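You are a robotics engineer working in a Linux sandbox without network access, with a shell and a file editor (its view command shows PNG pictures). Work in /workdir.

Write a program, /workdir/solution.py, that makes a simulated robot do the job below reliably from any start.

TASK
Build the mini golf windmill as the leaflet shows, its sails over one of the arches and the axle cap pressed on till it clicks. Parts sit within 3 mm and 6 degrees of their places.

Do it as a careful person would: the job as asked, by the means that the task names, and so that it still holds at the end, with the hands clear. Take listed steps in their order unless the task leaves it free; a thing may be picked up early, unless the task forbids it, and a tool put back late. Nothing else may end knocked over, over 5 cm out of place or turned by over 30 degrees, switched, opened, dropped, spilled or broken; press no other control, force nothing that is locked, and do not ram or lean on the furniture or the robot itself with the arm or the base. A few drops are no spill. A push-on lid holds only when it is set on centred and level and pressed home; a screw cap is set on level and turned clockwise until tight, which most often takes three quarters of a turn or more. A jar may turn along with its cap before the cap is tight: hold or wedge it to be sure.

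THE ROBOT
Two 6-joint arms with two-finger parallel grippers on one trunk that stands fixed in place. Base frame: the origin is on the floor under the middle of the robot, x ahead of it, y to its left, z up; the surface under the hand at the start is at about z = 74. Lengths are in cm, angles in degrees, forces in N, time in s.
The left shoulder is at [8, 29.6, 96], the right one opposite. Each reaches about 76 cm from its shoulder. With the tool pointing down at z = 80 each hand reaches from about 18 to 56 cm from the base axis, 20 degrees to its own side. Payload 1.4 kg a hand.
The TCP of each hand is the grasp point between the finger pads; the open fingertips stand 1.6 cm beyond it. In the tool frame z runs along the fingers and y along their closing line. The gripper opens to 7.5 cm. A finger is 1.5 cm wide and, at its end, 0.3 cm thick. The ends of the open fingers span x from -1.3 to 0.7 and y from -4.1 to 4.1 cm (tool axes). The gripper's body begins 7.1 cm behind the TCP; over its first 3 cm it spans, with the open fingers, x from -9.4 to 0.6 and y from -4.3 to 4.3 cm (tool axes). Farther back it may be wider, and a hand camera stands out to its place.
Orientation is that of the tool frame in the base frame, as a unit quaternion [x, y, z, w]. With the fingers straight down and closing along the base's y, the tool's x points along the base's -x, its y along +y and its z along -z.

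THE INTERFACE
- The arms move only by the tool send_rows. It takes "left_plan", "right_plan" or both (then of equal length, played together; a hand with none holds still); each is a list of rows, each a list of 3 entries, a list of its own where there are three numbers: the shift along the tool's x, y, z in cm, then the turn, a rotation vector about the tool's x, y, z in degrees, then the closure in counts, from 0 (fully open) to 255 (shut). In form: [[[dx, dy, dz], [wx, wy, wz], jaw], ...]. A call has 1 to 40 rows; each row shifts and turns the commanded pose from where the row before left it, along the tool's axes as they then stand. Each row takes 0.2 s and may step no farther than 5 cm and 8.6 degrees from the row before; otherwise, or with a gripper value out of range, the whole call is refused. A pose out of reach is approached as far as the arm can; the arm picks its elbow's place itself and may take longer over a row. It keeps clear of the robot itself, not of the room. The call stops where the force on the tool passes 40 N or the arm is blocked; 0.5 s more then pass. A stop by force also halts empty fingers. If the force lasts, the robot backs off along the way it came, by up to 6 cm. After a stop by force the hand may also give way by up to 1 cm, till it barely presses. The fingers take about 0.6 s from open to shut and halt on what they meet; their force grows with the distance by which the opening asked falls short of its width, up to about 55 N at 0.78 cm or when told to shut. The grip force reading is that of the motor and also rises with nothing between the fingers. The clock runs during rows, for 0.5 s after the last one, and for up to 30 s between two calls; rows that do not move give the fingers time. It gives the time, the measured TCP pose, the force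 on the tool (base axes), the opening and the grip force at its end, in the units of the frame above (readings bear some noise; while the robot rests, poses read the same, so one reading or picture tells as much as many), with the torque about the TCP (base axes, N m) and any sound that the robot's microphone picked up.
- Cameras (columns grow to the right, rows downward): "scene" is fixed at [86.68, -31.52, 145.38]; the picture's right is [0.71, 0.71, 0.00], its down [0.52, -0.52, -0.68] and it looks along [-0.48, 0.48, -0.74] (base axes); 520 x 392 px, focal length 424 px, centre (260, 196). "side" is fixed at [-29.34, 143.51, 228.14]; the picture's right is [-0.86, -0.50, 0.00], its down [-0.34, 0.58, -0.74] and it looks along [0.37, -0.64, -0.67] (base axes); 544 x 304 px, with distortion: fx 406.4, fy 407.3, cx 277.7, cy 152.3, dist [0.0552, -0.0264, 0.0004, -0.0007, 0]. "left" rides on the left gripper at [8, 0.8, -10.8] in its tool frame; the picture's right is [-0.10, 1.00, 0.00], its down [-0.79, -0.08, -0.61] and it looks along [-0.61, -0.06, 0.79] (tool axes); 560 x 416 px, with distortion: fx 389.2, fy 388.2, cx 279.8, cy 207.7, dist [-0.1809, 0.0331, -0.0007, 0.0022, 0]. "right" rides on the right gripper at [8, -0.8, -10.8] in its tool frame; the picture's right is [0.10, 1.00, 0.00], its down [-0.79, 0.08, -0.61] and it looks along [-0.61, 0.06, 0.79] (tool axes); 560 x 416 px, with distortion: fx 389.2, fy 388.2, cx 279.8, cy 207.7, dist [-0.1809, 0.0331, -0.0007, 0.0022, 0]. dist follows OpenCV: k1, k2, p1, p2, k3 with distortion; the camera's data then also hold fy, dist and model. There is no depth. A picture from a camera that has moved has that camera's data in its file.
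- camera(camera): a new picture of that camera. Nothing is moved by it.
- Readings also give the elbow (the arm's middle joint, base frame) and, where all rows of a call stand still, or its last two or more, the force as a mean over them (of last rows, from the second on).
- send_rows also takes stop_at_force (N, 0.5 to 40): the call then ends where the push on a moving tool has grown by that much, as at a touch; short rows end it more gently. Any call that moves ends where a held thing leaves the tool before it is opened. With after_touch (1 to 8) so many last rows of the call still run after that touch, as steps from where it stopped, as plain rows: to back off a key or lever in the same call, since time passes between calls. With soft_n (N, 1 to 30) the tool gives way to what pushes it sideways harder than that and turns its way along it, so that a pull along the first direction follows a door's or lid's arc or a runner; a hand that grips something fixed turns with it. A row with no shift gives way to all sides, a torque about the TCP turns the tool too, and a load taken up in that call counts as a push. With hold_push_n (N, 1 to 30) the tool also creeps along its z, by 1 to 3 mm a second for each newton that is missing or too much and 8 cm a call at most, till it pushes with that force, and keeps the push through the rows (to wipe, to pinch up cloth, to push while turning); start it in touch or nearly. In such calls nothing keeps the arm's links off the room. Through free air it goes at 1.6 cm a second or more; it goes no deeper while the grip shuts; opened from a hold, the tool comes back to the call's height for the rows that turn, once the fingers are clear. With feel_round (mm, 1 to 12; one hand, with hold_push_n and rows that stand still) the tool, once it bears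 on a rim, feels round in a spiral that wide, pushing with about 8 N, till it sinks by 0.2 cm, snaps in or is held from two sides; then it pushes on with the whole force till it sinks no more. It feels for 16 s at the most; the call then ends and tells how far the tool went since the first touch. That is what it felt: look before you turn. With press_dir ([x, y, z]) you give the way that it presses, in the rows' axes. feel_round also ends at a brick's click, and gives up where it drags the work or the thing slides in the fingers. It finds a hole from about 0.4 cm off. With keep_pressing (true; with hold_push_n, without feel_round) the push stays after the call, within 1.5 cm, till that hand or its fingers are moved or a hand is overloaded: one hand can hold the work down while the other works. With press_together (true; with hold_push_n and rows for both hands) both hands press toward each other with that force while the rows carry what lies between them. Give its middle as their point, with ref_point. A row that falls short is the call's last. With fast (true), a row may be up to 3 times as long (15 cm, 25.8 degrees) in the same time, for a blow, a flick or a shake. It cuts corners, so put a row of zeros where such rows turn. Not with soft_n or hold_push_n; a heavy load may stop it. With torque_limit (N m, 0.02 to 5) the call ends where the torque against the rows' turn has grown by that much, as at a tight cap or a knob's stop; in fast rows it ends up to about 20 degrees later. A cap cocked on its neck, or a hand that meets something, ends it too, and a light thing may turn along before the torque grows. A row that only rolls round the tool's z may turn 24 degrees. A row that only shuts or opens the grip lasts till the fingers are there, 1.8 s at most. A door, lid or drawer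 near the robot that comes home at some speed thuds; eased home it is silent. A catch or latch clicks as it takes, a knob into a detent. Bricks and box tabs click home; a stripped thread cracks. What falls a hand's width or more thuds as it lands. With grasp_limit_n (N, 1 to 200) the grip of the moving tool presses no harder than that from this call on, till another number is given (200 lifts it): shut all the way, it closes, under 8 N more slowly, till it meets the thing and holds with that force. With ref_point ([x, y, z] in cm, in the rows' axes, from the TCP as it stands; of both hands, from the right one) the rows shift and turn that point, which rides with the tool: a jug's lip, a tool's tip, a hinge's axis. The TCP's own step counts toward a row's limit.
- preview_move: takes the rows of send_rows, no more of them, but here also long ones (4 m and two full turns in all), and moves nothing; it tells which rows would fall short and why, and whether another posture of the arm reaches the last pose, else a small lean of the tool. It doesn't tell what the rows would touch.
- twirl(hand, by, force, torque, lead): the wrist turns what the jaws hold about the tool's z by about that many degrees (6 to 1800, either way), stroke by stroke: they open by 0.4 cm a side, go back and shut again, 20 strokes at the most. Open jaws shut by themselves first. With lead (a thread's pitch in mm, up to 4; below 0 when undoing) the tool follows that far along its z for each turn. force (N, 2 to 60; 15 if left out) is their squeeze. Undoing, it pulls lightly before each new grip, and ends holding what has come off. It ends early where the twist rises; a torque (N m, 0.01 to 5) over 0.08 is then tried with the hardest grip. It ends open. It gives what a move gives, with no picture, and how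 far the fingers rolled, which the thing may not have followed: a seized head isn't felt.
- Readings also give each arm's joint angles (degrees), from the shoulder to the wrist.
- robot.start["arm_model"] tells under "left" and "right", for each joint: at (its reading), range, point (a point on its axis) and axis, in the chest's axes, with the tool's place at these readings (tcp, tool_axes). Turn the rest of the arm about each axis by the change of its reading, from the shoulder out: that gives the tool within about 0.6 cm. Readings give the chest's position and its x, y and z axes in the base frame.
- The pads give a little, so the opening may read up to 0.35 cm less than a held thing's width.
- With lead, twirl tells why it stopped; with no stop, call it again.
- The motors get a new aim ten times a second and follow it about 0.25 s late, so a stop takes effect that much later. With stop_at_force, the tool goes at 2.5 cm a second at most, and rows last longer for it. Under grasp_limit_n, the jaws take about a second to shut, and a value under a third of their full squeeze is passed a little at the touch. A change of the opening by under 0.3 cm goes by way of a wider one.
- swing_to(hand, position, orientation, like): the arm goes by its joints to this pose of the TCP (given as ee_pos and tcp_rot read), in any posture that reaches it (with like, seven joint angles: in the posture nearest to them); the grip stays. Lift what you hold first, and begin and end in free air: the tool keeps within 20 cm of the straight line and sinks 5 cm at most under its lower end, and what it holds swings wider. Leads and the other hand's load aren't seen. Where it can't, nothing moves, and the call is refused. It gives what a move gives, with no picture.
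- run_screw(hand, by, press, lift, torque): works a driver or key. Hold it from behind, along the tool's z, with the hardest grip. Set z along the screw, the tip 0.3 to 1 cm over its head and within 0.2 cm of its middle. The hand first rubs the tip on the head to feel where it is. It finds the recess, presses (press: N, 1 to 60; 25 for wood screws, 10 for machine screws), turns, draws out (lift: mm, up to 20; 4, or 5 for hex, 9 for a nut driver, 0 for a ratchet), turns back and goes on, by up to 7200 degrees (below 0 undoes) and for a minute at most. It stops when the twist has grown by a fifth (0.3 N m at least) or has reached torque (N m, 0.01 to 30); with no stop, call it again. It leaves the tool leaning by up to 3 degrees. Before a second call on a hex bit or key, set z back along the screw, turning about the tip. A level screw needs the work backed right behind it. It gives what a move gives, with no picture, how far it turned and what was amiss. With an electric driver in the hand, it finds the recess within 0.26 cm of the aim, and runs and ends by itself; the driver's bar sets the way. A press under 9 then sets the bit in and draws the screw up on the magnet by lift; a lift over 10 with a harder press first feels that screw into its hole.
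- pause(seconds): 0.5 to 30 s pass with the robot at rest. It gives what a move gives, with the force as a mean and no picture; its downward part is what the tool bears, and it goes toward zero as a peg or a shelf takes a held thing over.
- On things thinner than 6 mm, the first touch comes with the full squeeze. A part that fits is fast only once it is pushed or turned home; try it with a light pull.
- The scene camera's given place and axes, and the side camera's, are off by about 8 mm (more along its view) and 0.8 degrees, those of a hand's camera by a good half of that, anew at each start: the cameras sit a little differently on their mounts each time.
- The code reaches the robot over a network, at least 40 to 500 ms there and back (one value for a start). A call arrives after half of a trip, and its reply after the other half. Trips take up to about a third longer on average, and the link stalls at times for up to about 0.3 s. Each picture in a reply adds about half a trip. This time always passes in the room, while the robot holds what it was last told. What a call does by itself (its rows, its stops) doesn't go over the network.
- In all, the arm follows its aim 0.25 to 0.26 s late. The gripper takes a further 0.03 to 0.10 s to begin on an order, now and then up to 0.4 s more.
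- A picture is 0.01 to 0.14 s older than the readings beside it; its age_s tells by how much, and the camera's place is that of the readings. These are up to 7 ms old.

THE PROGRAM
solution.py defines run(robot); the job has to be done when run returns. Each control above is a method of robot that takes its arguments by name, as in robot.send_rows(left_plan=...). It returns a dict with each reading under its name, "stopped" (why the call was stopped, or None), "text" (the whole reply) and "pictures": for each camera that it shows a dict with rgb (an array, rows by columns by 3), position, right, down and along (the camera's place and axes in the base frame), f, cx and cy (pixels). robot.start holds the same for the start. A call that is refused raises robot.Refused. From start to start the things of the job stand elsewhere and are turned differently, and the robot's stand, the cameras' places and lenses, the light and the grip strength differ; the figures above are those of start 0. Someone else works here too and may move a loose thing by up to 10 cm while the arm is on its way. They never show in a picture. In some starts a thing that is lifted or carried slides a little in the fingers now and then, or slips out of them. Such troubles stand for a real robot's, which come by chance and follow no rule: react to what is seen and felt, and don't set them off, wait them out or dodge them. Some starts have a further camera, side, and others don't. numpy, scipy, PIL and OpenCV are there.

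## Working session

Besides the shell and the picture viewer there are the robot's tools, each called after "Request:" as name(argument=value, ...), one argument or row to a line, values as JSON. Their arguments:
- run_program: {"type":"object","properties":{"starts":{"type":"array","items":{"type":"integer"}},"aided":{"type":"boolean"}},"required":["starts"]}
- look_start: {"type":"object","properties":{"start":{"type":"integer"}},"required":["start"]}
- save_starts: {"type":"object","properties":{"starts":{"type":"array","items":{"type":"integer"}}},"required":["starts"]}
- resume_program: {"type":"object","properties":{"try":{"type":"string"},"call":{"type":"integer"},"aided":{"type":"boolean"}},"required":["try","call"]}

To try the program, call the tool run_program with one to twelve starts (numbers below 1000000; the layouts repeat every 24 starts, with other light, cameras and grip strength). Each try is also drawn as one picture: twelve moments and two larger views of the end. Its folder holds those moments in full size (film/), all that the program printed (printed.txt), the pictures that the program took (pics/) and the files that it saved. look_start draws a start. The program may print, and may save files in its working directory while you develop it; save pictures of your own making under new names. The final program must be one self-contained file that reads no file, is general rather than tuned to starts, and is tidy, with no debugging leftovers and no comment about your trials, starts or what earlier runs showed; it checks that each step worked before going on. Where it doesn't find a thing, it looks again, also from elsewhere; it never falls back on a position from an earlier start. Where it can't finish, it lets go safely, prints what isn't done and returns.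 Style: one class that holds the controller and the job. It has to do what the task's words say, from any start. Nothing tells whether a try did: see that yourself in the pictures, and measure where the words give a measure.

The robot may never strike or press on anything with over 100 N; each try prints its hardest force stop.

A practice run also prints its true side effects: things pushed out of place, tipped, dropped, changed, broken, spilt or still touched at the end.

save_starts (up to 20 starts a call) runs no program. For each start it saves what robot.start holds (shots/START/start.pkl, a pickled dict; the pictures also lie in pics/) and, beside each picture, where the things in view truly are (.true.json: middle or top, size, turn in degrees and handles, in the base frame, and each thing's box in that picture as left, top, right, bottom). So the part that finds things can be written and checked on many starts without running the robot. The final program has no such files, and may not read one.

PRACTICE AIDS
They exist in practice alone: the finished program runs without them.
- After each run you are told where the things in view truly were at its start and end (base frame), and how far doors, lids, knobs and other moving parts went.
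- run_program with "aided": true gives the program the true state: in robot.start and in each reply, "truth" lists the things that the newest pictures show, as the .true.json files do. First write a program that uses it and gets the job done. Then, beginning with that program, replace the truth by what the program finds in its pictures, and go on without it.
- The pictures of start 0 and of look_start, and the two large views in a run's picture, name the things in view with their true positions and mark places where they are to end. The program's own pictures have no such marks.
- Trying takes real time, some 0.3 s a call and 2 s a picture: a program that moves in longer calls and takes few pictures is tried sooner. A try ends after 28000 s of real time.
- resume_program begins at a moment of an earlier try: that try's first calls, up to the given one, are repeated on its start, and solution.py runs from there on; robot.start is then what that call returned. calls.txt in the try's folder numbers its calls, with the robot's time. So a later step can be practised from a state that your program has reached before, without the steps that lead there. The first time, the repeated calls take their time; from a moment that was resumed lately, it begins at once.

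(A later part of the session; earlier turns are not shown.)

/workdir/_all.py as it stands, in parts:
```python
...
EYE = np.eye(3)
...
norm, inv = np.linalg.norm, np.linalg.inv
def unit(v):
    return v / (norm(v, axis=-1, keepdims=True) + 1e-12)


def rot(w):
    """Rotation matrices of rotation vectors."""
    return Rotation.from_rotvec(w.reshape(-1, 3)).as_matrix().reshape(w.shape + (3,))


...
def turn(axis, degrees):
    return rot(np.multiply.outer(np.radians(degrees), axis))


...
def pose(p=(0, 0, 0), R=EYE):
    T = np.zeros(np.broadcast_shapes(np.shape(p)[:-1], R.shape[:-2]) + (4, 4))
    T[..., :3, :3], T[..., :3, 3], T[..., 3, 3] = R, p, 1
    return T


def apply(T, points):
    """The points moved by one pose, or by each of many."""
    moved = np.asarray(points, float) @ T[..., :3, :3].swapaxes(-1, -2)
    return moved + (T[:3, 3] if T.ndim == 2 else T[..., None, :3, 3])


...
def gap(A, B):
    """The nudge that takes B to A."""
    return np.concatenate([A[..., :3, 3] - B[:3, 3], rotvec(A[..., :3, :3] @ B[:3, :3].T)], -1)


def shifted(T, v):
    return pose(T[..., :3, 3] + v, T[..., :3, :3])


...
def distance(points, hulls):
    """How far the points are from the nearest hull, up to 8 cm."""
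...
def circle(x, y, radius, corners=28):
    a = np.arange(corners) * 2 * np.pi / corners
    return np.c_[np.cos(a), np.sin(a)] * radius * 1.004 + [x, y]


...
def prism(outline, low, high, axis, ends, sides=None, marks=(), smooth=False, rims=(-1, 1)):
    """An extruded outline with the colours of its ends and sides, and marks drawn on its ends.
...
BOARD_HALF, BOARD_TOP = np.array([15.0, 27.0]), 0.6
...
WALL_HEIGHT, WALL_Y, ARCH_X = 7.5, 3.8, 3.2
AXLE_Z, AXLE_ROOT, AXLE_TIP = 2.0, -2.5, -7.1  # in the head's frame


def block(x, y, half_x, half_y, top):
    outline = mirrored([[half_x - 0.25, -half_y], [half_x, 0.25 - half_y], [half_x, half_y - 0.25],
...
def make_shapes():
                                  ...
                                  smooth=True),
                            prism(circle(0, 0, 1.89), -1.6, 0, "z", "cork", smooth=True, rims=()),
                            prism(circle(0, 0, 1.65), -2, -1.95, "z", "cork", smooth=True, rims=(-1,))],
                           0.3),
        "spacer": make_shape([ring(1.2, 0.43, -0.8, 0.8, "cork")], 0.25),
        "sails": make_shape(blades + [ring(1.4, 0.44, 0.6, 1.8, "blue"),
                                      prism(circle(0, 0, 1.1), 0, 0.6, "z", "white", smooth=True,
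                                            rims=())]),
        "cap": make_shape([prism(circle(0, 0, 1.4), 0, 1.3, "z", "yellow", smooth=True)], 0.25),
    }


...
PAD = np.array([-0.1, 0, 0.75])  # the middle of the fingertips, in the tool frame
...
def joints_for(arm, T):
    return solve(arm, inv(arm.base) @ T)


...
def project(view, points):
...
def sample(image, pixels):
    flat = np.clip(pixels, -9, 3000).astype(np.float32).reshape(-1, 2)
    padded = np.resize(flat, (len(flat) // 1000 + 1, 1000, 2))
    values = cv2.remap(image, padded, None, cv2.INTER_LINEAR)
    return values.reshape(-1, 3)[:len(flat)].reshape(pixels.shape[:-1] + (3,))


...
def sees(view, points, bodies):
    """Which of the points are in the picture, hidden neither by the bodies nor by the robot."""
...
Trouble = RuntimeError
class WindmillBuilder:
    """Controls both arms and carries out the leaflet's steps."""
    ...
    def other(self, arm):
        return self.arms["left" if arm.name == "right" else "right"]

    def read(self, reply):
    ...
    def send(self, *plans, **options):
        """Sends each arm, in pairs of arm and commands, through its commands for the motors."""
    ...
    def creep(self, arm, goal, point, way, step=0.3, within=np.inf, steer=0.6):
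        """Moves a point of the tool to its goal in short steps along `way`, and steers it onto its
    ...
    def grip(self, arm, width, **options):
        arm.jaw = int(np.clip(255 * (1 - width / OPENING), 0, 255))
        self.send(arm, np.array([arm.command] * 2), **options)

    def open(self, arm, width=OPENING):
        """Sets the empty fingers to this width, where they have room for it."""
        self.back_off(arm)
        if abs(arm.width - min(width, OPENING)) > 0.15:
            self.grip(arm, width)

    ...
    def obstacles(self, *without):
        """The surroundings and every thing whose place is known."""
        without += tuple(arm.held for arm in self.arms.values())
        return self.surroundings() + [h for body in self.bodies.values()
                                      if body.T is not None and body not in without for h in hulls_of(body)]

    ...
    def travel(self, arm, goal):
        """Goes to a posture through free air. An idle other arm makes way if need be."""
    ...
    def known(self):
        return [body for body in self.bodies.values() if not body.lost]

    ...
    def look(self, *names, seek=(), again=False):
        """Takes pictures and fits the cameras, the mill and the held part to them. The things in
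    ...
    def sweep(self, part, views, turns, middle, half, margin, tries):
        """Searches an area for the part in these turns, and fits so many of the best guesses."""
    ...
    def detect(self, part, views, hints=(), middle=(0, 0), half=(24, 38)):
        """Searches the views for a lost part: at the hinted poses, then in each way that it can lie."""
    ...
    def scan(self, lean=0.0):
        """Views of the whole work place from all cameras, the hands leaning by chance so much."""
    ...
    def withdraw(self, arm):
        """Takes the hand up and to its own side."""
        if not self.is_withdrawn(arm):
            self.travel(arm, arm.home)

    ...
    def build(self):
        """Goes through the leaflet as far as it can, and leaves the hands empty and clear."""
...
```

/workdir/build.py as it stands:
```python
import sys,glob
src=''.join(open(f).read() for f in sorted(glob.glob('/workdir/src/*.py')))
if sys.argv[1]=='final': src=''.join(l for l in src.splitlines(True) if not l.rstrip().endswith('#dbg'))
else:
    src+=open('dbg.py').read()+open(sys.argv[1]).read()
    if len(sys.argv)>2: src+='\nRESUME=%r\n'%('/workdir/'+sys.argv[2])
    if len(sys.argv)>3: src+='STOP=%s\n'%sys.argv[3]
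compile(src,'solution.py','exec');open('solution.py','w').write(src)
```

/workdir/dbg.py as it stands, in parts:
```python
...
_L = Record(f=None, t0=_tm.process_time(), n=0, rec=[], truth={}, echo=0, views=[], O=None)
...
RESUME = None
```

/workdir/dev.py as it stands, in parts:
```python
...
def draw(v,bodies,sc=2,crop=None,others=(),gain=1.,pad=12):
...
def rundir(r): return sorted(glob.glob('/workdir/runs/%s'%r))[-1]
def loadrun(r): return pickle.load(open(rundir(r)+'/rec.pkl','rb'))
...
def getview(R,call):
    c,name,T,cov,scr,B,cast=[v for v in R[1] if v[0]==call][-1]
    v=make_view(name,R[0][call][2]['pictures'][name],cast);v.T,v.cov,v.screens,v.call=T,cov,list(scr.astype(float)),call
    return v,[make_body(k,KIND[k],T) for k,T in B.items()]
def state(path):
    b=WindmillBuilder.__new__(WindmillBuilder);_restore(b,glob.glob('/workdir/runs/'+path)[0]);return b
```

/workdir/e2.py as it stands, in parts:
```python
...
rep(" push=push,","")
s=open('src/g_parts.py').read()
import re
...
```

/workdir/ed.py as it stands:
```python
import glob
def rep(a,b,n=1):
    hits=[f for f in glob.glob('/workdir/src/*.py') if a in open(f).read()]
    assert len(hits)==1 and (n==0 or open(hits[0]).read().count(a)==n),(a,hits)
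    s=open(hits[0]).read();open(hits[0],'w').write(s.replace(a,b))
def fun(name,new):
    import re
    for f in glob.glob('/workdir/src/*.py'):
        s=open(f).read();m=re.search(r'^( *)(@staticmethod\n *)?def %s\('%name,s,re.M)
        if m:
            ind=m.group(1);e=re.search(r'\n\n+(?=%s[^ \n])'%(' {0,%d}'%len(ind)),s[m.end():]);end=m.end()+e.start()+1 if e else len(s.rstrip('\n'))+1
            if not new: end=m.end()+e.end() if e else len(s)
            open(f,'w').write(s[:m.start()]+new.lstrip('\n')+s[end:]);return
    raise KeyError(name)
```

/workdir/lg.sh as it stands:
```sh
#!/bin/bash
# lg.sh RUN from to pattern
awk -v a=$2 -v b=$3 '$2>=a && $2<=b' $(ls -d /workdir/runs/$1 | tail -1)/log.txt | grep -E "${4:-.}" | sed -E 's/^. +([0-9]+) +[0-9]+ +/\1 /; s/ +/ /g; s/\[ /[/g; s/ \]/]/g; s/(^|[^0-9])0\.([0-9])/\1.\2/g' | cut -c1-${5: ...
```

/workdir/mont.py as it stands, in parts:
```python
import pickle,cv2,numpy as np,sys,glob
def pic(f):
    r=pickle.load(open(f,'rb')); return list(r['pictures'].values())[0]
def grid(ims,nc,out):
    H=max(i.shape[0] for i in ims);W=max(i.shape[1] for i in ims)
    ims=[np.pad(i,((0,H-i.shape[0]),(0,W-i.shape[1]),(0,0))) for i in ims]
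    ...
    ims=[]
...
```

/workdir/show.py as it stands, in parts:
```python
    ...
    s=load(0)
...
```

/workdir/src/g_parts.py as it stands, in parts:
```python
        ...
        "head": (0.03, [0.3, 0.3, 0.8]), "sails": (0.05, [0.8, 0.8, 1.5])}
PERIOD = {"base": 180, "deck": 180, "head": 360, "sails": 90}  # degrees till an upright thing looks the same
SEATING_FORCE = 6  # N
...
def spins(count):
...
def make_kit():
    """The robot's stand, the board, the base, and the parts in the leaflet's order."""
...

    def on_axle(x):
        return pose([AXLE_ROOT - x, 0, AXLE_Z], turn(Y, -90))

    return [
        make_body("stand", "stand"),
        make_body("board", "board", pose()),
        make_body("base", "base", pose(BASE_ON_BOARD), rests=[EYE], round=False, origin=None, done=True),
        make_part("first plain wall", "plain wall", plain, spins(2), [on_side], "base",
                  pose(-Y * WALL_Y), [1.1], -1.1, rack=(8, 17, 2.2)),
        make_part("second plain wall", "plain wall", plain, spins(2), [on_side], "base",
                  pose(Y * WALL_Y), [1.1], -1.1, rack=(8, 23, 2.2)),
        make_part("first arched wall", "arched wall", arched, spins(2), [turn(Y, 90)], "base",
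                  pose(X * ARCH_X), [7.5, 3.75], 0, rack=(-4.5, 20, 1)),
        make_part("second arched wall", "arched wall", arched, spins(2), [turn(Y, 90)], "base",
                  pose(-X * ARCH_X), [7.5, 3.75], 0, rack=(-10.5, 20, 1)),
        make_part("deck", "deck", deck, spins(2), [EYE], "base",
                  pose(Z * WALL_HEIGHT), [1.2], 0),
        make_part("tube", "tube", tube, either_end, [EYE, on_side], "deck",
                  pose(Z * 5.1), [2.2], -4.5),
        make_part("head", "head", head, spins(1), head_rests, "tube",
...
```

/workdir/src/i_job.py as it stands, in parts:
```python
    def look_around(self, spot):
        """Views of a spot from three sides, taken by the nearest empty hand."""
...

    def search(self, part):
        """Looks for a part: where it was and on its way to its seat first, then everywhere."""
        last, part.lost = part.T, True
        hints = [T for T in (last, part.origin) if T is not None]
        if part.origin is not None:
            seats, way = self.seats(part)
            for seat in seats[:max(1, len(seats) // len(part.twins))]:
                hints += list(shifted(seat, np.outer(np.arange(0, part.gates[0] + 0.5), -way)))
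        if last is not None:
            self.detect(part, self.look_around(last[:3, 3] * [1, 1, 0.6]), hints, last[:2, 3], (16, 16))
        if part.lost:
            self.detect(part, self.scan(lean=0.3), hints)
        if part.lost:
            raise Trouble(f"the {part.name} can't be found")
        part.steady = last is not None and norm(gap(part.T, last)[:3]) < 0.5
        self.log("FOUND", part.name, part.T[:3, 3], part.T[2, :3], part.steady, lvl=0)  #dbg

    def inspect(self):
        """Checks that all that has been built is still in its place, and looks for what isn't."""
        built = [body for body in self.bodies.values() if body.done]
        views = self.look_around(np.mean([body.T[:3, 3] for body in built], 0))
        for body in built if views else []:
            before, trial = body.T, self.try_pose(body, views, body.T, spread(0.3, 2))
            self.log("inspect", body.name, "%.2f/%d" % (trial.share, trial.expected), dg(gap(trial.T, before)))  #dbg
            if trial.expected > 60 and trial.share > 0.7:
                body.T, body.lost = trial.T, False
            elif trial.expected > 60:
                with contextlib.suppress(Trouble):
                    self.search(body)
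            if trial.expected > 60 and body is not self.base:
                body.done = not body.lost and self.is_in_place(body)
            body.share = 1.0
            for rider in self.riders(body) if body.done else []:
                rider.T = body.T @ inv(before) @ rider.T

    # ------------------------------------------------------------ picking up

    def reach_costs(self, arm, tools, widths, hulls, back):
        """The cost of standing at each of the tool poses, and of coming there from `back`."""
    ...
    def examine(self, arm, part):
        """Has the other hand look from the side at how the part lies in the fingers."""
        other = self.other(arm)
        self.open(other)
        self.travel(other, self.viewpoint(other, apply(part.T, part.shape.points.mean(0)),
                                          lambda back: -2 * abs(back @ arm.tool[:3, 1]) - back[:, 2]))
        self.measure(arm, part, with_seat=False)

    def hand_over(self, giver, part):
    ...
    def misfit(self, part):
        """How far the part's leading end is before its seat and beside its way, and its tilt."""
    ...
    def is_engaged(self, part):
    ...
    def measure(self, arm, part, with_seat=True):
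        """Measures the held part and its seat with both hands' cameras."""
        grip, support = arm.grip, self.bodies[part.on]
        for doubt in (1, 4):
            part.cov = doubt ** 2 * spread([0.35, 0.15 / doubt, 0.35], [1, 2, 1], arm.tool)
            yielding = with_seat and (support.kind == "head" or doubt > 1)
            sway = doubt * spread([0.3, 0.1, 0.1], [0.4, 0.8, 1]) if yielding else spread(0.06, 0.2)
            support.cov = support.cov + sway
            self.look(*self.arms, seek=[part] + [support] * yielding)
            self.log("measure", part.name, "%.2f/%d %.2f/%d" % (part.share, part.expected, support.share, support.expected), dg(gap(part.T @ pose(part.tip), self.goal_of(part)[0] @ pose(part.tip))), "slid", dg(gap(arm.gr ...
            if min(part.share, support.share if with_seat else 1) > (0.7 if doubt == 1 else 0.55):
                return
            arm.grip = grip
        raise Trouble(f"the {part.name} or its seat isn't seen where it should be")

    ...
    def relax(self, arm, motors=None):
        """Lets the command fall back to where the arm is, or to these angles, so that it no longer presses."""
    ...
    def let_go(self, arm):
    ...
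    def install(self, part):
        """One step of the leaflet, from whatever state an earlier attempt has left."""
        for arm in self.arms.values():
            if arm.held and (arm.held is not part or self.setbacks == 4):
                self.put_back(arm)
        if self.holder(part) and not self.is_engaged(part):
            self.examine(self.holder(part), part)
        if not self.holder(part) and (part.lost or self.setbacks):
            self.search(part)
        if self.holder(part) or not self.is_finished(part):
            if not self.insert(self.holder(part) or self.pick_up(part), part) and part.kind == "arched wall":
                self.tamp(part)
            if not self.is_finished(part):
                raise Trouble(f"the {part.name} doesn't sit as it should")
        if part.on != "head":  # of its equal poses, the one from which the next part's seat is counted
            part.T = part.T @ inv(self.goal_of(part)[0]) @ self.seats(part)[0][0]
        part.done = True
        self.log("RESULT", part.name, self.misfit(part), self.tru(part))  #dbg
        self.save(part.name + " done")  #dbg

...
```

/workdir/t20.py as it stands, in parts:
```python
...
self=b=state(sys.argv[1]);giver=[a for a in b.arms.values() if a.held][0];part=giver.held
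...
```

View /workdir/v/a.png

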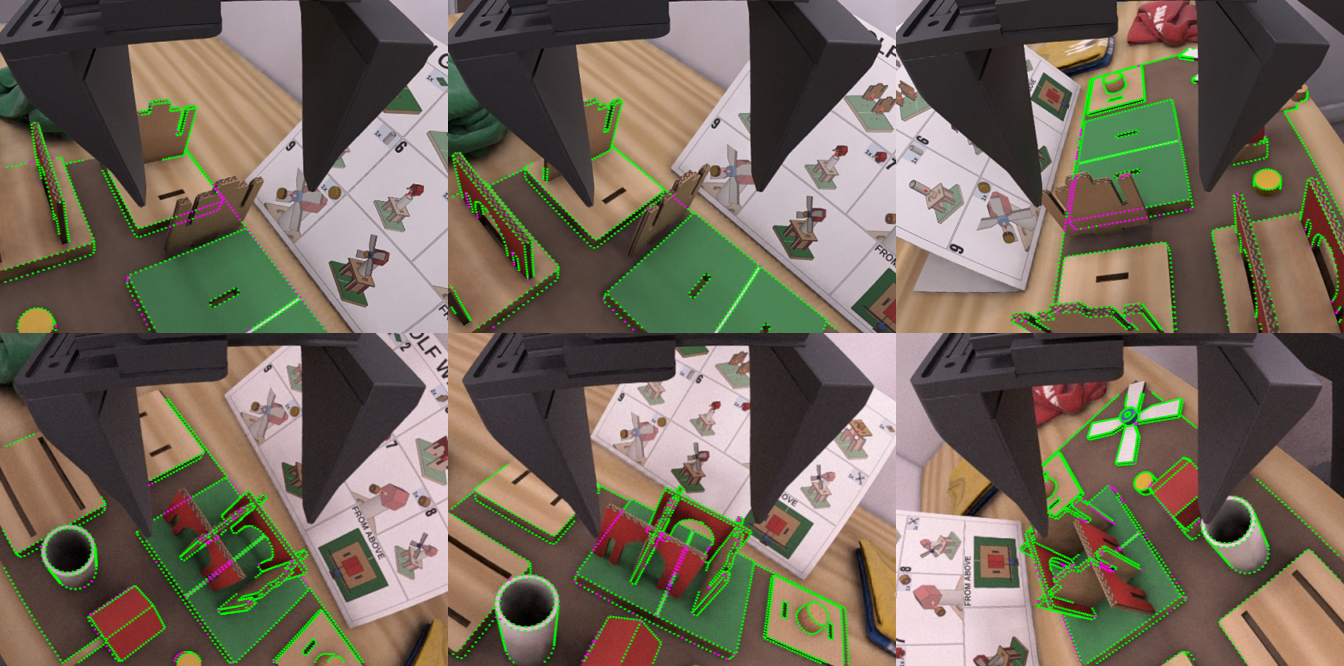

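```bash
cd /workdir && python3 - <<'E'
from ed import *
fun('search','''    def search(self, part):
        """Looks for a part: where it was, below that place and on its way to its seat first, then
        round about, also as it would lean on something, and then everywhere."""
        last, part.lost = part.T, True
        hints = [] if last is None else list(shifted(last, np.outer(np.arange(0, max(last[2, 3], 1), 1.2), -Z)))
        if part.origin is not None:
            seats, way = self.seats(part)
            for seat in seats[:max(1, len(seats) // len(part.twins))]:
                hints += list(shifted(seat, np.outer(np.arange(0, part.gates[0] + 0.5), -way)))
            hints.append(part.origin)
        if last is not None:
            views = self.look_around(last[:3, 3] * [1, 1, 0.6])
            self.detect(part, views, hints, last[:2, 3], (16, 16))
            if part.lost:
                turns = turn(Z, self.rng.uniform(0, 360, 600)) @ np.resize(part.rests, (600, 3, 3))
                turns = rot(self.rng.normal(0, [0.35, 0.35, 0], (600, 3))) @ turns
                self.sweep(part, views, turns, last[:2, 3], (10, 10), 0.6, 12)
        if part.lost:
            self.detect(part, views := self.scan(lean=0.3), hints)
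        if part.lost:
            raise Trouble(f"the {part.name} can't be found")
        part.steady = last is not None and norm(gap(part.T, last)[:3]) < 0.5
        self.tell_ends(part, views)
        self.log("FOUND", part.name, part.T[:3, 3], part.T[2, :3], part.steady, self.tru(part)[:34], lvl=0)  #dbg

    def tell_ends(self, part, views):
        """Turns the cap's pose over if its cork-lined open end is seen where its top should be."""
        if part.kind == "cap" and part.origin is not None and not self.is_engaged(part):
            vote, others = 0, [body for body in self.known() if body is not part]
            for view, (side, T) in itertools.product(views, [(1, part.T), (-1, part.T @ CAP_OVER)]):
                points = apply(T, np.c_[circle(0, 0, 0.8, 12), np.full(12, CAP_HEIGHT)])
                tones = sample(view.tones, project(view, points))[sees(view, points, others)]
                facing = T[:3, 2] @ unit(view.T[:3, 3] - points[0])
                vote += side * max(facing - 0.25, 0) * np.tanh((tones[:, 1] + 0.42) / 0.15).sum()
            self.log("ends", vote)  #dbg
            if vote > 0.5:
                part.T = part.T @ CAP_OVER
''')
rep('''AXLE_Z, AXLE_ROOT, AXLE_TIP = 2.0, -2.5, -7.1  # in the head's frame
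''','''AXLE_Z, AXLE_ROOT, AXLE_TIP = 2.0, -2.5, -7.1  # in the head's frame
CAP_HEIGHT = 1.3
CAP_OVER = pose(CAP_HEIGHT * Z, turn(X, 180))  # swaps the cap's ends
''')
rep('''prism(circle(0, 0, 1.4), 0, 1.3, "z", "yellow"''','''prism(circle(0, 0, 1.4), 0, CAP_HEIGHT, "z", "yellow"''')
rep('''        self.measure(arm, part, with_seat=False)
''','''        self.tell_ends(part, self.measure(arm, part, with_seat=False))
        arm.grip = inv(arm.tool) @ part.T
''')
rep('''            self.look(*self.arms, seek=[part] + [support] * yielding)
''','''            views = self.look(*self.arms, seek=[part] + [support] * yielding)
''')
rep('''(0.7 if doubt == 1 else 0.55):
                return
''','''(0.7 if doubt == 1 else 0.55):
                return views
''')
rep('''PERIOD = {"base": 180, "deck": 180, "head": 360, "sails": 90}  # degrees till an upright thing looks the same''',
'''# How many degrees an upright thing turns till it looks the same.
PERIOD = {"base": 180, "plain wall": 180, "arched wall": 180, "deck": 180, "head": 360, "sails": 90}''')
s=open('src/g_parts.py').read().replace('spins(2), [on_side], "base"','spins(2), [on_side, EYE], "base"').replace('spins(2), [turn(Y, 90)], "base"','spins(2), [turn(Y, 90), EYE], "base"');open('src/g_parts.py','w').write(s)
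fun('put_back','''    def free_place(self, arm, part):
        """The tool's pose that sets the held part down: where it came from, or else on the board."""
        turns = turn(Z, self.rng.uniform(0, 360, 2000)) @ self.rng.choice(part.rests, 2000)
        places = pose(np.c_[self.rng.uniform(-1, 1, (2000, 2)) * (BOARD_HALF - 3),
                            BOARD_TOP - (turns[:, 2] @ part.shape.points.T).min(1)], turns)
        places = places[distance(apply(shifted(places, Z), part.shape.points[::3]), self.obstacles()).min(1) > 0.9]
        tools = np.array([part.origin, *places @ self.rng.choice(part.twins, len(places))]) @ inv(arm.grip)
        cost = self.reach_costs(arm, shifted(tools, 0.3 * Z), arm.width + 1.2, self.obstacles(), 4.5 * Z)
        cost[1:] += 2
        return tools[(cost + self.setbacks * self.rng.random(len(cost))).argmin()]

    def put_down(self, arm):
        """Leaves the held part where it is if its seat bears it, and else at a free place."""
        part = arm.held
        if self.misfit(part)[0] > part.gates[0] - 0.5 or not self.is_engaged(part):
            tool = self.free_place(arm, part)
            self.withdraw(self.other(arm))
            self.travel(arm, joints_for(arm, shifted(tool, 4.5 * Z)))
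            self.look(arm.name)
            self.creep(arm, tool, PAD, -Z)
        self.relax(arm)
        self.let_go(arm)
''')
s=open('src/i_job.py').read().replace('put_back','put_down').replace("apply(part.T, part.shape.points.mean(0))","apply(part.T, part.shape.middle)");open('src/i_job.py','w').write(s)
E
cat > t35.py <<'E'
# replay the survey's detection on recorded runs
import os;os.environ['OMP_NUM_THREADS']=os.environ['OPENBLAS_NUM_THREADS']='1'
exec(open('dev.py').read())
for run in sys.argv[1:]:
    R=loadrun(run);log=open(rundir(run)+'/log.txt').read().split('\n')
    n=int([l for l in log if ' detect ' in l][0].split()[1])
    b=state(run+'/state_first_plain_wall_done.pkl');ref={k:b.bodies[k].T for k in("sails","deck","tube","cap","spacer")}
    kit={p.name:p for p in make_kit()};b.parts[0].T=kit['first plain wall'].T
    views=[getview(R,v[0])[0] for v in R[1] if v[0]<=n];out=[];t=time.time()
    for k in ref: b.bodies[k].lost=True;b.bodies[k].T=None
    for k in ref:
        p=b.bodies[k];b.detect(p,views);out.append('%s %s'%(k,'LOST' if p.lost else 'ok' if ref[k] is not None and norm(p.T[:3,3]-ref[k][:3,3])<.3 else p.T[:3,3]))
    print(run,len(views),'%.0fs'%(time.time()-t),*out,flush=True)
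E
(python3 t35.py 032_start107 032_start108 032_start110 032_start119 032_start122 032_start124 029_start72 > /tmp/a.txt 2>&1 &  python3 t35.py 031_start96 031_start103 031_start109 031_start112 033_start9 033_start17 033_start19 > /tmp/b.txt 2>&1; wait); cat /tmp/a.txt /tmp/b.txt
```

```text
032_start107 10 52s sails ok deck ok tube ok cap ok spacer LOST
032_start108 10 22s sails ok deck ok tube ok cap ok spacer ok
032_start110 10 20s sails ok deck ok tube ok cap ok spacer ok
032_start119 10 19s sails ok deck ok tube ok cap ok spacer ok
032_start122 10 21s sails ok deck ok tube ok cap ok spacer ok
032_start124 10 23s sails ok deck ok tube ok cap ok spacer ok
029_start72 10 20s sails ok deck ok tube ok cap ok spacer ok
031_start96 10 19s sails ok deck ok tube ok cap ok spacer ok
031_start103 10 19s sails ok deck ok tube ok cap ok spacer ok
031_start109 10 19s sails ok deck ok tube ok cap ok spacer ok
031_start112 10 19s sails ok deck ok tube ok cap ok spacer ok
033_start9 10 21s sails ok deck ok tube ok cap ok spacer ok
033_start17 10 21s sails ok deck ok tube ok cap ok spacer ok
033_start19 10 21s sails ok deck ok tube ok cap ok spacer ok
```

```bash
cd /workdir && cat > m8.py <<'E'
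def main(b):
    import random
    rnd = random.Random(int(abs(b.reply["left_ee_pos"][0] * 1000 + b.reply["right_ee_pos"][1] * 77777)) + SEED)
    todo = list(NAMES or rnd.sample([p.name for p in b.parts], COUNT))
    follow, rows = WindmillBuilder.follow, WindmillBuilder.rows
    def opened(arm, commands):
        r, aim = rows(arm, commands)
        for row in r[-2:]: row[2] = int(255 * (1 - (arm.width + 1) / 7.5))
        return r, aim
    def dropping(self, arm, commands):
        if arm.held and arm.held.name in todo and sys._getframe(2).f_code.co_name == "carry":
            todo.remove(arm.held.name); k = min(40, max(3, int(len(commands) * rnd.uniform(.15, 1))))
            WindmillBuilder.rows = staticmethod(opened)
            try: self.send(arm, commands[:k])
            finally: WindmillBuilder.rows = staticmethod(rows)
            self.log("DROP", arm.held.name, arm.held.T[:3, 3], lvl=0)
            self.grip(arm, arm.width + .5); self.grip(arm, 0); arm.in_step = False
            raise Trouble("dropped")
        return follow(self, arm, commands)
    WindmillBuilder.follow = dropping
    if RESUME: WindmillBuilder.survey = lambda self: None
    if STOP: b.parts = b.parts[:STOP]
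    b.build()
    print("t", b.reply["t"], "cpu %.0f" % (_tm.process_time() - _L.t0))
import sys
STOP = 0; SEED = 1; COUNT = 4; NAMES = None
E
python3 build.py m8.py
```

```text
(no output)
```

Request:
run_program(
  starts=[10,18,21,22,6],
  aided=true,
)

```text
start 10: the program ran to its end; ended at 1014 s after 479 calls; force stops 0; side effects: none; picture: runs/034_start10/film.png
truly, at the start (base frame, cm): plain mill wall middle [52.0, 22.0, 80.0], turned 0.0 degrees; arched mill wall middle [33.5, 19.0, 78.7], turned -90.0 degrees; plain mill wall middle [52.0, 16.0, 80.0], turned 0.0 degrees; arched mill wall middle [39.5, 19.0, 78.7], turned -90.0 degrees; mill deck middle [53.0, -20.5, 76.0], turned -90.0 degrees; tower tube middle [33.9, 7.1, 79.1], turned 162.0 degrees; mill head middle [34.2, 0.5, 78.9], turned -90.0 degrees; cork spacer middle [32.5, -6.0, 75.4], turned -90.0 degrees; sail cross middle [37.5, -20.0, 75.5], turned -90.0 degrees; yellow axle cap middle [27.1, 7.2, 74.6], turned -91.0 degrees; windmill work board middle [44.0, -1.0, 75.5], turned -90.0 degrees; windmill base middle [50.5, -1.0, 75.5], turned -90.0 degrees; green long-sleeved shirt middle [43.1, 40.1, 76.6], its own corners (two of the hem, then the upper outer ends) [[38.5, 39.5, 74.3], [38.0, 43.9, 74.1], [45.6, 46.2, 75.6], [51.0, 36.5, 74.4]], the middle of its top edge [46.4, 49.9, 74.2], 17% lying open; red t-shirt middle [40.2, -43.0, 76.2], its own corners (two of the hem, then the upper outer ends) [[35.1, -45.4, 74.3], [40.6, -42.4, 74.2], [43.4, -49.2, 74.1], [35.8, -31.5, 74.1]], the middle of its top edge [44.7, -39.5, 74.2], 22% lying open; windmill leaflet middle [72.3, -3.9, 87.3], turned -92.0 degrees
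truly, at the end (base frame, cm): plain mill wall middle [52.0, 22.0, 80.0], turned 0.0 degrees; arched mill wall middle [33.5, 19.0, 78.7], turned -90.0 degrees; plain mill wall middle [58.5, -2.4, 76.6], turned -103.0 degrees; arched mill wall middle [39.5, 19.0, 78.7], turned -90.0 degrees; mill deck middle [53.0, -20.5, 76.0], turned -90.0 degrees; tower tube middle [33.9, 7.1, 79.1], turned 162.0 degrees; mill head middle [34.2, 0.5, 78.9], turned -90.0 degrees; cork spacer middle [32.5, -6.0, 75.4], turned -90.0 degrees; sail cross middle [37.5, -20.0, 75.5], turned -90.0 degrees; yellow axle cap middle [27.1, 7.2, 74.6], turned -91.0 degrees; green long-sleeved shirt middle [43.1, 40.1, 76.6], its own corners (two of the hem, then the upper outer ends) [[38.5, 39.5, 74.3], [38.0, 43.9, 74.1], [45.6, 46.2, 75.6], [51.0, 36.5, 74.4]], the middle of its top edge [46.4, 49.9, 74.2], 17% lying open; red t-shirt middle [40.2, -43.0, 76.2], its own corners (two of the hem, then the upper outer ends) [[35.1, -45.4, 74.3], [40.6, -42.4, 74.2], [43.4, -49.2, 74.1], [35.8, -31.5, 74.1]], the middle of its top edge [44.7, -39.5, 74.2], 22% lying open; folded t-shirt middle [66.1, -40.0, 77.1], turned -89.0 degrees; folded t-shirt middle [66.0, -40.9, 75.0], turned -91.0 degrees; windmill work board middle [44.0, -1.0, 75.5], turned -90.0 degrees
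DROP first plain wall [ 7.53 -1.19  6.16]
Setback: dropped
Setback: the first plain wall can't be found
Setback: the first plain wall can't be found
Setback: the first plain wall can't be found
Setback: the first plain wall can't be found
Setback: the first plain wall can't be found
Setback: the first plain wall can't be found
Setback: the first plain wall can't be found
Not done: first plain wall, second plain wall, first arched wall, second arched wall, deck, tube, head, spacer, sails, cap.
t 1013.8 cpu 438

start 18: the program ran to its end; ended at 1504 s after 669 calls; force stops 0; side effects: none; picture: runs/034_start18/film.png
truly, at the start (base frame, cm): plain mill wall middle [47.0, 32.0, 80.0], turned 0.0 degrees; arched mill wall middle [28.5, 29.0, 78.7], turned -90.0 degrees; plain mill wall middle [47.0, 26.0, 80.0], turned 0.0 degrees; arched mill wall middle [34.5, 29.0, 78.7], turned -90.0 degrees; mill deck middle [48.0, -10.5, 76.0], turned -90.0 degrees; tower tube middle [33.7, 3.7, 79.1], turned 84.0 degrees; mill head middle [29.2, 10.5, 78.9], turned -90.0 degrees; cork spacer middle [20.7, 10.8, 74.8], turned -109.0 degrees; sail cross middle [32.5, -10.0, 75.5], turned -90.0 degrees; yellow axle cap middle [21.2, -3.6, 74.6], turned 30.0 degrees; windmill work board middle [39.0, 9.0, 75.5], turned -90.0 degrees; windmill base middle [45.5, 9.0, 75.5], turned -90.0 degrees; red t-shirt middle [35.2, -33.0, 76.2], its own corners (two of the hem, then the upper outer ends) [[30.1, -35.3, 74.3], [35.6, -32.4, 74.2], [38.4, -39.2, 74.1], [30.8, -21.5, 74.1]], the middle of its top edge [39.7, -29.5, 74.2], 22% lying open; green long-sleeved shirt middle [38.1, 50.1, 76.6], its own corners (two of the hem, then the upper outer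 ends) [[33.5, 49.5, 74.3], [33.0, 53.9, 74.1], [40.6, 56.2, 75.6], [46.0, 46.5, 74.4]], the middle of its top edge [41.4, 59.9, 74.2], 17% lying open; windmill leaflet middle [67.8, 12.2, 87.3], turned -88.0 degrees
truly, at the end (base frame, cm): plain mill wall middle [45.5, 12.8, 80.2], turned 0.0 degrees; arched mill wall middle [28.5, 29.0, 78.7], turned -90.0 degrees; plain mill wall middle [45.5, 5.2, 80.2], turned 0.0 degrees; arched mill wall middle [48.5, 22.6, 81.6], turned -105.0 degrees; mill deck middle [48.0, -10.5, 76.0], turned -90.0 degrees; tower tube middle [33.7, 3.7, 79.1], turned 84.0 degrees; mill head middle [29.2, 10.5, 78.9], turned -90.0 degrees; cork spacer middle [20.7, 10.8, 74.8], turned -109.0 degrees; sail cross middle [32.5, -10.0, 75.5], turned -90.0 degrees; yellow axle cap middle [21.2, -3.6, 74.6], turned 30.0 degrees; red t-shirt middle [35.2, -33.0, 76.2], its own corners (two of the hem, then the upper outer ends) [[30.1, -35.3, 74.3], [35.6, -32.4, 74.2], [38.4, -39.2, 74.1], [30.8, -21.5, 74.1]], the middle of its top edge [39.7, -29.5, 74.2], 22% lying open; green long-sleeved shirt middle [38.1, 50.1, 76.6], its own corners (two of the hem, then the upper outer ends) [[33.5, 49.5, 74.3], [33.0, 53.9, 74.1], [40.6, 56.2, 75.6], [46.0, 46.5, 74.4]], the middle of its top edge [41.4, 59.9, 74.2], 17% lying open; windmill work board middle [39.0, 9.0, 75.5], turned -90.0 degrees; folded t-shirt middle [61.1, -30.0, 77.1], turned -89.0 degrees; folded t-shirt middle [61.0, -30.8, 75.0], turned -91.0 degrees; windmill base middle [45.5, 9.0, 75.5], turned -90.0 degrees
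DROP second plain wall [ 8.55 14.7   6.27]
Setback: dropped
FOUND second plain wall [ 8.52 19.09  2.56] [0. 1. 0.] False est-true [ 0.02 -0.01  0.07] true 
MEET second plain wall 1.2988436820048164 [-36.37 -11.59 108.75  32.97  18.01  15.18] [ 38.87  -7.57 118.96  13.56 -28.1   40.6 ] [-4.   0.   6.4]
DROP first arched wall [10.19  1.19 12.28]
Setback: dropped
Setback: the first arched wall can't be found
Setback: the first arched wall can't be found
Setback: the first arched wall can't be found
Setback: the first arched wall can't be found
Setback: the first arched wall can't be found
Setback: the first arched wall can't be found
Setback: the first arched wall can't be found
Not done: first arched wall, second arched wall, deck, tube, head, spacer, sails, cap.
t 1504.1 cpu 504

start 21: the program ran to its end; ended at 937 s after 782 calls; force stops 0; side effects: none; picture: runs/034_start21/film.png
truly, at the start (base frame, cm): plain mill wall middle [47.0, 17.0, 80.0], turned 0.0 degrees; arched mill wall middle [28.5, 14.0, 78.7], turned -90.0 degrees; plain mill wall middle [47.0, 11.0, 80.0], turned 0.0 degrees; arched mill wall middle [34.5, 14.0, 78.7], turned -90.0 degrees; mill deck middle [48.0, -25.5, 76.0], turned -90.0 degrees; tower tube middle [56.5, 19.5, 78.8], turned -170.0 degrees; mill head middle [29.2, -4.5, 78.9], turned -90.0 degrees; cork spacer middle [21.6, -13.1, 74.8], turned -167.0 degrees; sail cross middle [32.5, -25.0, 75.5], turned -90.0 degrees; yellow axle cap middle [30.4, -13.1, 75.2], turned -108.0 degrees; green long-sleeved shirt middle [38.1, 35.1, 76.6], its own corners (two of the hem, then the upper outer ends) [[33.5, 34.5, 74.3], [33.0, 38.9, 74.1], [40.6, 41.2, 75.6], [46.0, 31.5, 74.4]], the middle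 of its top edge [41.4, 44.9, 74.2], 17% lying open; windmill base middle [45.5, -6.0, 75.5], turned -90.0 degrees; windmill work board middle [39.0, -6.0, 75.5], turned -90.0 degrees; red t-shirt middle [35.2, -48.0, 76.2], its own corners (two of the hem, then the upper outer ends) [[30.1, -50.4, 74.3], [35.6, -47.4, 74.2], [38.4, -54.2, 74.1], [30.8, -36.5, 74.1]], the middle of its top edge [39.7, -44.5, 74.2], 22% lying open
truly, at the end (base frame, cm): plain mill wall middle [45.6, -2.2, 80.2], turned 0.0 degrees; arched mill wall middle [42.3, -6.0, 80.1], turned -90.0 degrees; plain mill wall middle [45.5, -9.8, 80.2], turned 0.0 degrees; arched mill wall middle [48.7, -6.0, 80.1], turned -90.0 degrees; mill deck middle [45.5, -6.1, 85.3], turned -90.0 degrees; tower tube middle [56.5, 19.5, 78.8], turned -170.0 degrees; mill head middle [29.2, -4.5, 78.9], turned -90.0 degrees; cork spacer middle [21.6, -13.1, 74.8], turned -167.0 degrees; sail cross middle [32.5, -25.0, 75.5], turned -90.0 degrees; yellow axle cap middle [30.4, -13.1, 75.2], turned -108.0 degrees; green long-sleeved shirt middle [38.1, 35.1, 76.6], its own corners (two of the hem, then the upper outer ends) [[33.5, 34.5, 74.3], [33.0, 38.9, 74.1], [40.6, 41.2, 75.6], [46.0, 31.5, 74.4]], the middle of its top edge [41.4, 44.9, 74.2], 17% lying open; red t-shirt middle [35.2, -48.0, 76.2], its own corners (two of the hem, then the upper outer ends) [[30.1, -50.4, 74.3], [35.6, -47.4, 74.2], [38.4, -54.2, 74.1], [30.8, -36.5, 74.1]], the middle of its top edge [39.7, -44.5, 74.2], 22% lying open; folded t-shirt middle [61.1, -45.0, 77.1], turned -89.0 degrees; folded t-shirt middle [61.0, -45.9, 75.0], turned -91.0 degrees; windmill base middle [45.5, -6.0, 75.5], turned -90.0 degrees; windmill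 work board middle [39.0, -6.0, 75.5], turned -90.0 degrees
Setback: the tube can't be found
Setback: the tube can't be found
Setback: the tube can't be found
Setback: the tube can't be found
Setback: the tube can't be found
Setback: the tube can't be found
Setback: the tube can't be found
Setback: the tube can't be found
Not done: tube, head, spacer, sails, cap.
t 937.1 cpu 142

start 22: the program ran to its end; ended at 1518 s after 1162 calls; force stops 0; side effects: none; picture: runs/034_start22/film.png
truly, at the start (base frame, cm): plain mill wall middle [52.0, 17.0, 80.0], turned 0.0 degrees; arched mill wall middle [33.5, 14.0, 78.7], turned -90.0 degrees; plain mill wall middle [52.0, 11.0, 80.0], turned 0.0 degrees; arched mill wall middle [39.5, 14.0, 78.7], turned -90.0 degrees; mill deck middle [53.0, -25.5, 76.0], turned -90.0 degrees; tower tube middle [35.7, 4.7, 79.1], turned -94.0 degrees; mill head middle [34.2, -4.5, 78.9], turned -90.0 degrees; cork spacer middle [27.0, 16.5, 74.8], turned 88.0 degrees; sail cross middle [32.1, -24.4, 75.5], turned -84.0 degrees; yellow axle cap middle [44.6, -23.6, 75.2], turned -136.0 degrees; windmill work board middle [44.0, -6.0, 75.5], turned -90.0 degrees; windmill base middle [50.5, -6.0, 75.5], turned -90.0 degrees; green long-sleeved shirt middle [43.1, 35.1, 76.6], its own corners (two of the hem, then the upper outer ends) [[38.5, 34.5, 74.3], [38.0, 38.9, 74.1], [45.6, 41.2, 75.6], [51.0, 31.5, 74.4]], the middle of its top edge [46.4, 44.9, 74.2], 17% lying open; red t-shirt middle [40.2, -48.0, 76.2], its own corners (two of the hem, then the upper outer ends) [[35.1, -50.4, 74.3], [40.6, -47.4, 74.2], [43.4, -54.2, 74.1], [35.8, -36.5, 74.1]], the middle of its top edge [44.7, -44.5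, 74.2], 22% lying open
truly, at the end (base frame, cm): plain mill wall middle [50.6, -2.2, 80.2], turned 0.0 degrees; arched mill wall middle [47.4, -6.0, 80.1], turned -90.0 degrees; plain mill wall middle [50.6, -9.8, 80.2], turned 0.0 degrees; arched mill wall middle [53.8, -6.0, 80.1], turned -90.0 degrees; mill deck middle [50.7, -5.9, 85.3], turned -90.0 degrees; tower tube middle [50.7, -6.0, 89.0], turned -136.0 degrees; mill head middle [48.4, -6.0, 95.3], turned -90.0 degrees; cork spacer middle [47.4, -6.0, 95.4], turned -90.0 degrees; sail cross middle [45.6, -6.0, 95.4], turned -92.0 degrees; yellow axle cap middle [43.9, -6.0, 95.5], turned -90.0 degrees; green long-sleeved shirt middle [43.1, 35.1, 76.6], its own corners (two of the hem, then the upper outer ends) [[38.5, 34.5, 74.3], [38.0, 38.9, 74.1], [45.6, 41.2, 75.6], [51.0, 31.5, 74.4]], the middle of its top edge [46.4, 44.9, 74.2], 17% lying open; red t-shirt middle [40.2, -48.0, 76.2], its own corners (two of the hem, then the upper outer ends) [[35.1, -50.4, 74.3], [40.6, -47.4, 74.2], [43.4, -54.2, 74.1], [35.8, -36.5, 74.1]], the middle of its top edge [44.7, -44.5, 74.2], 22% lying open; folded t-shirt middle [66.1, -45.0, 77.1], turned -89.0 degrees; folded t-shirt middle [66.0, -45.9, 75.0], turned -91.0 degrees; windmill base middle [50.5, -6.0, 75.5], turned -90.0 degrees
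DROP first arched wall [ 6.14 18.12 11.44]
Setback: dropped
FOUND first arched wall [-0.93 19.82  2.5 ] [-1.  0.  0.] False est-true [0.   0.04 0.01] true [ 2
MEET first arched wall 1.8533793173374795 [-29.4    8.65 114.28   5.43  33.2    9.63] [ 24.74   6.26 109.68  14.72 -25.19  33.98] [-0.  -4.9  6.7]
DROP deck [  8.9 -10.   13.5]
Setback: dropped
FOUND deck [  9.77 -11.53   2.06] [0.01 0.22 0.98] False est-true [-0.03 -0.03  0.13] true 
DROP head [-4.01  4.38 11.97]
Setback: dropped
FOUND head [-7.46  1.46  3.16] [0.01 0.   1.  ] False est-true [0.   0.03 0.04] true [-9
SOUND heard: thud
DROP spacer [-7.64 -3.61 29.14]
Setback: dropped
FOUND spacer [-15.98 -12.49   1.24] [0.   1.   0.01] False est-true [0.02 0.01 0.04] true [-1
MEET spacer 1.6617017928133295 [  5.89  13.87 102.9   38.08 -60.85  43.67] [-49.79  12.23 131.92 -55.74  -7.98 -29.95] [0.   0.   0.29]
RETRY spacer 4.6 [4.48 0.13 1.47]
RETRY spacer 4.6 [4.62 0.37 2.02]
RETRY sails 3.0 [3.06 0.59 3.04]
SOUND heard: snap
The windmill is built.
t 1517.7 cpu 99

start 6: the program ran to its end; ended at 933 s after 819 calls; force stops 0; side effects: none; picture: runs/034_start6/film.png
truly, at the start (base frame, cm): plain mill wall middle [47.0, 27.0, 80.0], turned 0.0 degrees; arched mill wall middle [28.5, 24.0, 78.7], turned -90.0 degrees; plain mill wall middle [47.0, 21.0, 80.0], turned 0.0 degrees; arched mill wall middle [34.5, 24.0, 78.7], turned -90.0 degrees; mill deck middle [48.0, -15.5, 76.0], turned -90.0 degrees; tower tube middle [53.6, 33.3, 78.8], turned 33.0 degrees; mill head middle [29.2, 5.5, 78.9], turned -90.0 degrees; cork spacer middle [21.0, -7.8, 74.8], turned 16.0 degrees; sail cross middle [32.5, -15.0, 75.5], turned -90.0 degrees; yellow axle cap middle [21.9, -0.6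, 74.6], turned -153.0 degrees; green long-sleeved shirt middle [38.1, 45.1, 76.6], its own corners (two of the hem, then the upper outer ends) [[33.5, 44.5, 74.3], [33.0, 48.9, 74.1], [40.6, 51.2, 75.6], [46.0, 41.5, 74.4]], the middle of its top edge [41.4, 54.9, 74.2], 17% lying open; windmill work board middle [39.0, 4.0, 75.5], turned -90.0 degrees; windmill base middle [45.5, 4.0, 75.5], turned -90.0 degrees; red t-shirt middle [35.2, -38.0, 76.2], its own corners (two of the hem, then the upper outer ends) [[30.1, -40.3, 74.3], [35.6, -37.4, 74.2], [38.4, -44.2, 74.1], [30.8, -26.5, 74.1]], the middle of its top edge [39.7, -34.5, 74.2], 22% lying open; windmill leaflet middle [66.3, 1.8, 87.3], turned -88.0 degrees
truly, at the end (base frame, cm): plain mill wall middle [45.5, 7.8, 80.2], turned 0.0 degrees; arched mill wall middle [42.3, 4.0, 80.1], turned -89.0 degrees; plain mill wall middle [45.6, 0.2, 80.2], turned 0.0 degrees; arched mill wall middle [48.7, 4.0, 80.1], turned -89.0 degrees; mill deck middle [45.5, 4.0, 85.3], turned -88.0 degrees; tower tube middle [45.5, 4.0, 89.0], turned -35.0 degrees; mill head middle [27.1, -2.2, 77.1], turned 94.0 degrees; cork spacer middle [21.0, -7.8, 74.8], turned 16.0 degrees; sail cross middle [32.5, -15.0, 75.5], turned -90.0 degrees; yellow axle cap middle [21.9, -0.6, 74.6], turned -153.0 degrees; red t-shirt middle [35.2, -38.0, 76.2], its own corners (two of the hem, then the upper outer ends) [[30.1, -40.3, 74.3], [35.6, -37.4, 74.2], [38.4, -44.2, 74.1], [30.8, -26.5, 74.1]], the middle of its top edge [39.7, -34.5, 74.2], 22% lying open; green long-sleeved shirt middle [38.1, 45.1, 76.6], its own corners (two of the hem, then the upper outer ends) [[33.5, 44.5, 74.3], [33.0, 48.9, 74.1], [40.6, 51.2,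 75.6], [46.0, 41.5, 74.4]], the middle of its top edge [41.4, 54.9, 74.2], 17% lying open; folded t-shirt middle [61.1, -35.0, 77.1], turned -89.0 degrees; folded t-shirt middle [61.0, -35.8, 75.0], turned -91.0 degrees; windmill work board middle [39.0, 4.0, 75.5], turned -90.0 degrees; windmill base middle [45.5, 4.0, 75.5], turned -90.0 degrees
Setback: the deck isn't seen where it was
FOUND deck [  7.87 -16.75   0.66] [ 0. -0.  1.] False est-true [ 0.07 -0.05  0.06] true 
DROP tube [ 7.31  3.18 20.36]
Setback: dropped
FOUND tube [-2.26 11.32  2.9 ] [-0.03  1.   -0.  ] False est-true [0.04 0.02 0.1 ] true [-2
DROP head [-1.63 -2.23 16.6 ]
Setback: dropped
FOUND head [-6.61 -5.64  3.15] [0. 1. 0.] False est-true [ 0.01 -0.04  0.04] true 
Setback: the fingers met something on their way to the head
FOUND head [-6.04 -5.67  3.14] [ 0.  1. -0.] False est-true [0.09 0.03 0.03] true [-8
Setback: the fingers met something on their way to the head
FOUND head [-5.43 -5.62  3.15] [ 0.    1.   -0.01] False est-true [ 0.1  -0.01  0.02] true 
Setback: the fingers met something on their way to the head
FOUND head [-4.64 -5.71  3.13] [ 0.  1. -0.] False est-true [0.07 0.02 0.02] true [-6
Setback: the head lies badly in the fingers
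Setback: the head lies badly in the fingers
MEET head 10.529606959004031 [ 27.12   2.47 138.65 -52.28 -44.17  82.39] [-14.18   5.56 141.98 -66.65  63.71 -91.23] [ 0.  -1.5  2. ]
Setback: the head lies badly in the fingers
Setback: the head lies badly in the fingers
Not done: head, spacer, sails, cap.
t 932.6 cpu 89
```

```bash
cd /workdir && ./lg.sh 034_start21 0 60 'detect tube|leaning' 250; ./lg.sh 034_start10 60 90 'detect|leaning|STATE' 250; ./lg.sh 034_start18 0 999 'STATE|DROP' 60 | head -8;  ./lg.sh 034_start6 0 999 'plan head|TROUBLE|gripped|end head|MEET' 150 | tail -26; python3 - <<'E'
exec(open('dev.py').read())
ims=[]
for run,lo in(('034_start10',71),('034_start18',int([l for l in open('runs/034_start18/log.txt') if 'DROP first ar' in l][0].split()[1]))):
    R=loadrun(run)
    for c in [v[0] for v in R[1] if lo<v[0]][:3]:
        v,B=getview(R,c);ims.append(draw(v,B,.8));print(c)
grid(ims,3,'v/a.png')
E
```

```text
47 detect tube | [17.5 25.5 4.8] .49 .00/183 | [17.5 25.5 4.8] .41 .00/181 | [17.6 25.5 4.8] .35 .00/183 | [17.6 25.5 4.8] .30 .00/183 | [19.1 16.3 5.1] .29 .00/206
47 detect tube | [12.7 -36. 1.2] .46 .00/109 | [12.7 -36.1 1.3] .45 .00/106 | [12.1 -37. 1.9] .43 .00/120 | [14.2 -35.9 1.7] .42 .00/99 | [13.4 -34. .7] .41 .00/120
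73 STATE trouble 73 call 73 t 104.3
89 detect first plain wall | [19.7 .8 .7] .34 .00/157 | [13. -4.6 1.1] .32 .00/156 | [14. -.8 1.4] .32 .00/218 | [14.6 -2.5 .5] .31 .00/178 | [17.9 1.4 2.4] .30 .00/334
89 detect first plain wall | [12.9 4.8 4.1] .48 .33/264 | [10.1 -16.5 2.1] .45 .00/51 | [13.4 6. 3.5] .45 .28/273 | [13.5 -13.8 1.6] .43 .26/171 | [9.7 -15.8 2.4] .43 .57/71
89 leaning | [9.3 -15.2 3.] .00/57 | [8.6 -15.7 3.9] .29/102 | [7.7 -15.2 2.9] .30/98 | [8.2 -15.9 3.4] .35/128 | [10.4 -16.2 4.2] .31/69 | [10. -15.8 3.1] .52/87
89 detect first plain wall | [19.3 2.9 1.1] .54 .00/185 | [18.7 4. 2.5] .51 .00/136 | [15.8 11.6 3.9] .51 .00/136 | [19.4 2. 2.3] .49 .00/146 | [18.3 4.6 1.7] .49 .00/183 | [6.3 -4.2 8.5] .49 .32/204 | [18.4 1.7 2.5] .48 .00/163 | [13.7 6.7 3.1] .48 
70 STATE first plain wall call 70 t 130.7
106 STATE first plain wall done call 106 t 173.0
130 DROP second plain wall [8.55 14.7 6.27]
132 STATE trouble 132 call 132 t 217.8
205 STATE second plain wall again call 205 t 337.7
239 STATE second plain wall done call 239 t 376.0
262 DROP first arched wall [10.19 1.19 12.28]
264 STATE trouble 264 call 264 t 425.3
589 gripped 4.98 11.8 [.02 -0. .04 .31 .46 -.18]
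590 end head [.42]
594 TROUBLE dropped
609 plan head left 4.30 = .49 + 3.65 best .04 .16 [0. -1.5 2.] [-0. -.98 -.17]
609 plan head right 7.68 = .25 + 7.27 best .04 .27 [0. 1.5 2.] [-0. -.94 .34]
622 TROUBLE the fingers met something on their way to the head
651 plan head left 4.46 = .55 + 3.57 best .09 .16 [0. -1.5 2.] [-0. -.98 -.17]
651 plan head right 7.65 = .33 + 7.27 best .04 .26 [0. 1.5 2.] [-0. -.94 .34]
666 TROUBLE the fingers met something on their way to the head
682 plan head left 4.37 = .67 + 3.57 best .26 .16 [0. -1.5 2.] [-0. -.98 -.17]
682 plan head right 7.78 = .40 + 7.27 best .07 .26 [0. -1.5 2.] [-0. -.94 .34]
696 TROUBLE the fingers met something on their way to the head
712 plan head left 8.81 = .84 + 7.40 best .39 .16 [0. 1.5 2.] [0. -.5 .87]
712 plan head right 8.79 = .29 + 8.13 best .17 .26 [0. 1.5 2.] [-0. -.94 -.34]
729 gripped 4.96 16.4 [.03 .03 .04 -.04 -.03 .2]
730 end head [inf]
730 TROUBLE the head lies badly in the fingers
749 end head [inf]
749 TROUBLE the head lies badly in the fingers
755 end head [inf]
755 MEET head 10.529606959004031 [27.12 2.47 138.65 -52.28 -44.17 82.39] [-14.18 5.56 141.98 -66.65 63.71 -91.23] [0. -1.5 2.]
790 gripped 4.96 16.0 [-.06 -.05 .06 .2 -.29 -.04]
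792 end head [inf]
792 TROUBLE the head lies badly in the fingers
799 end head [inf]
799 TROUBLE the head lies badly in the fingers
81
85
89
271
275
279
```

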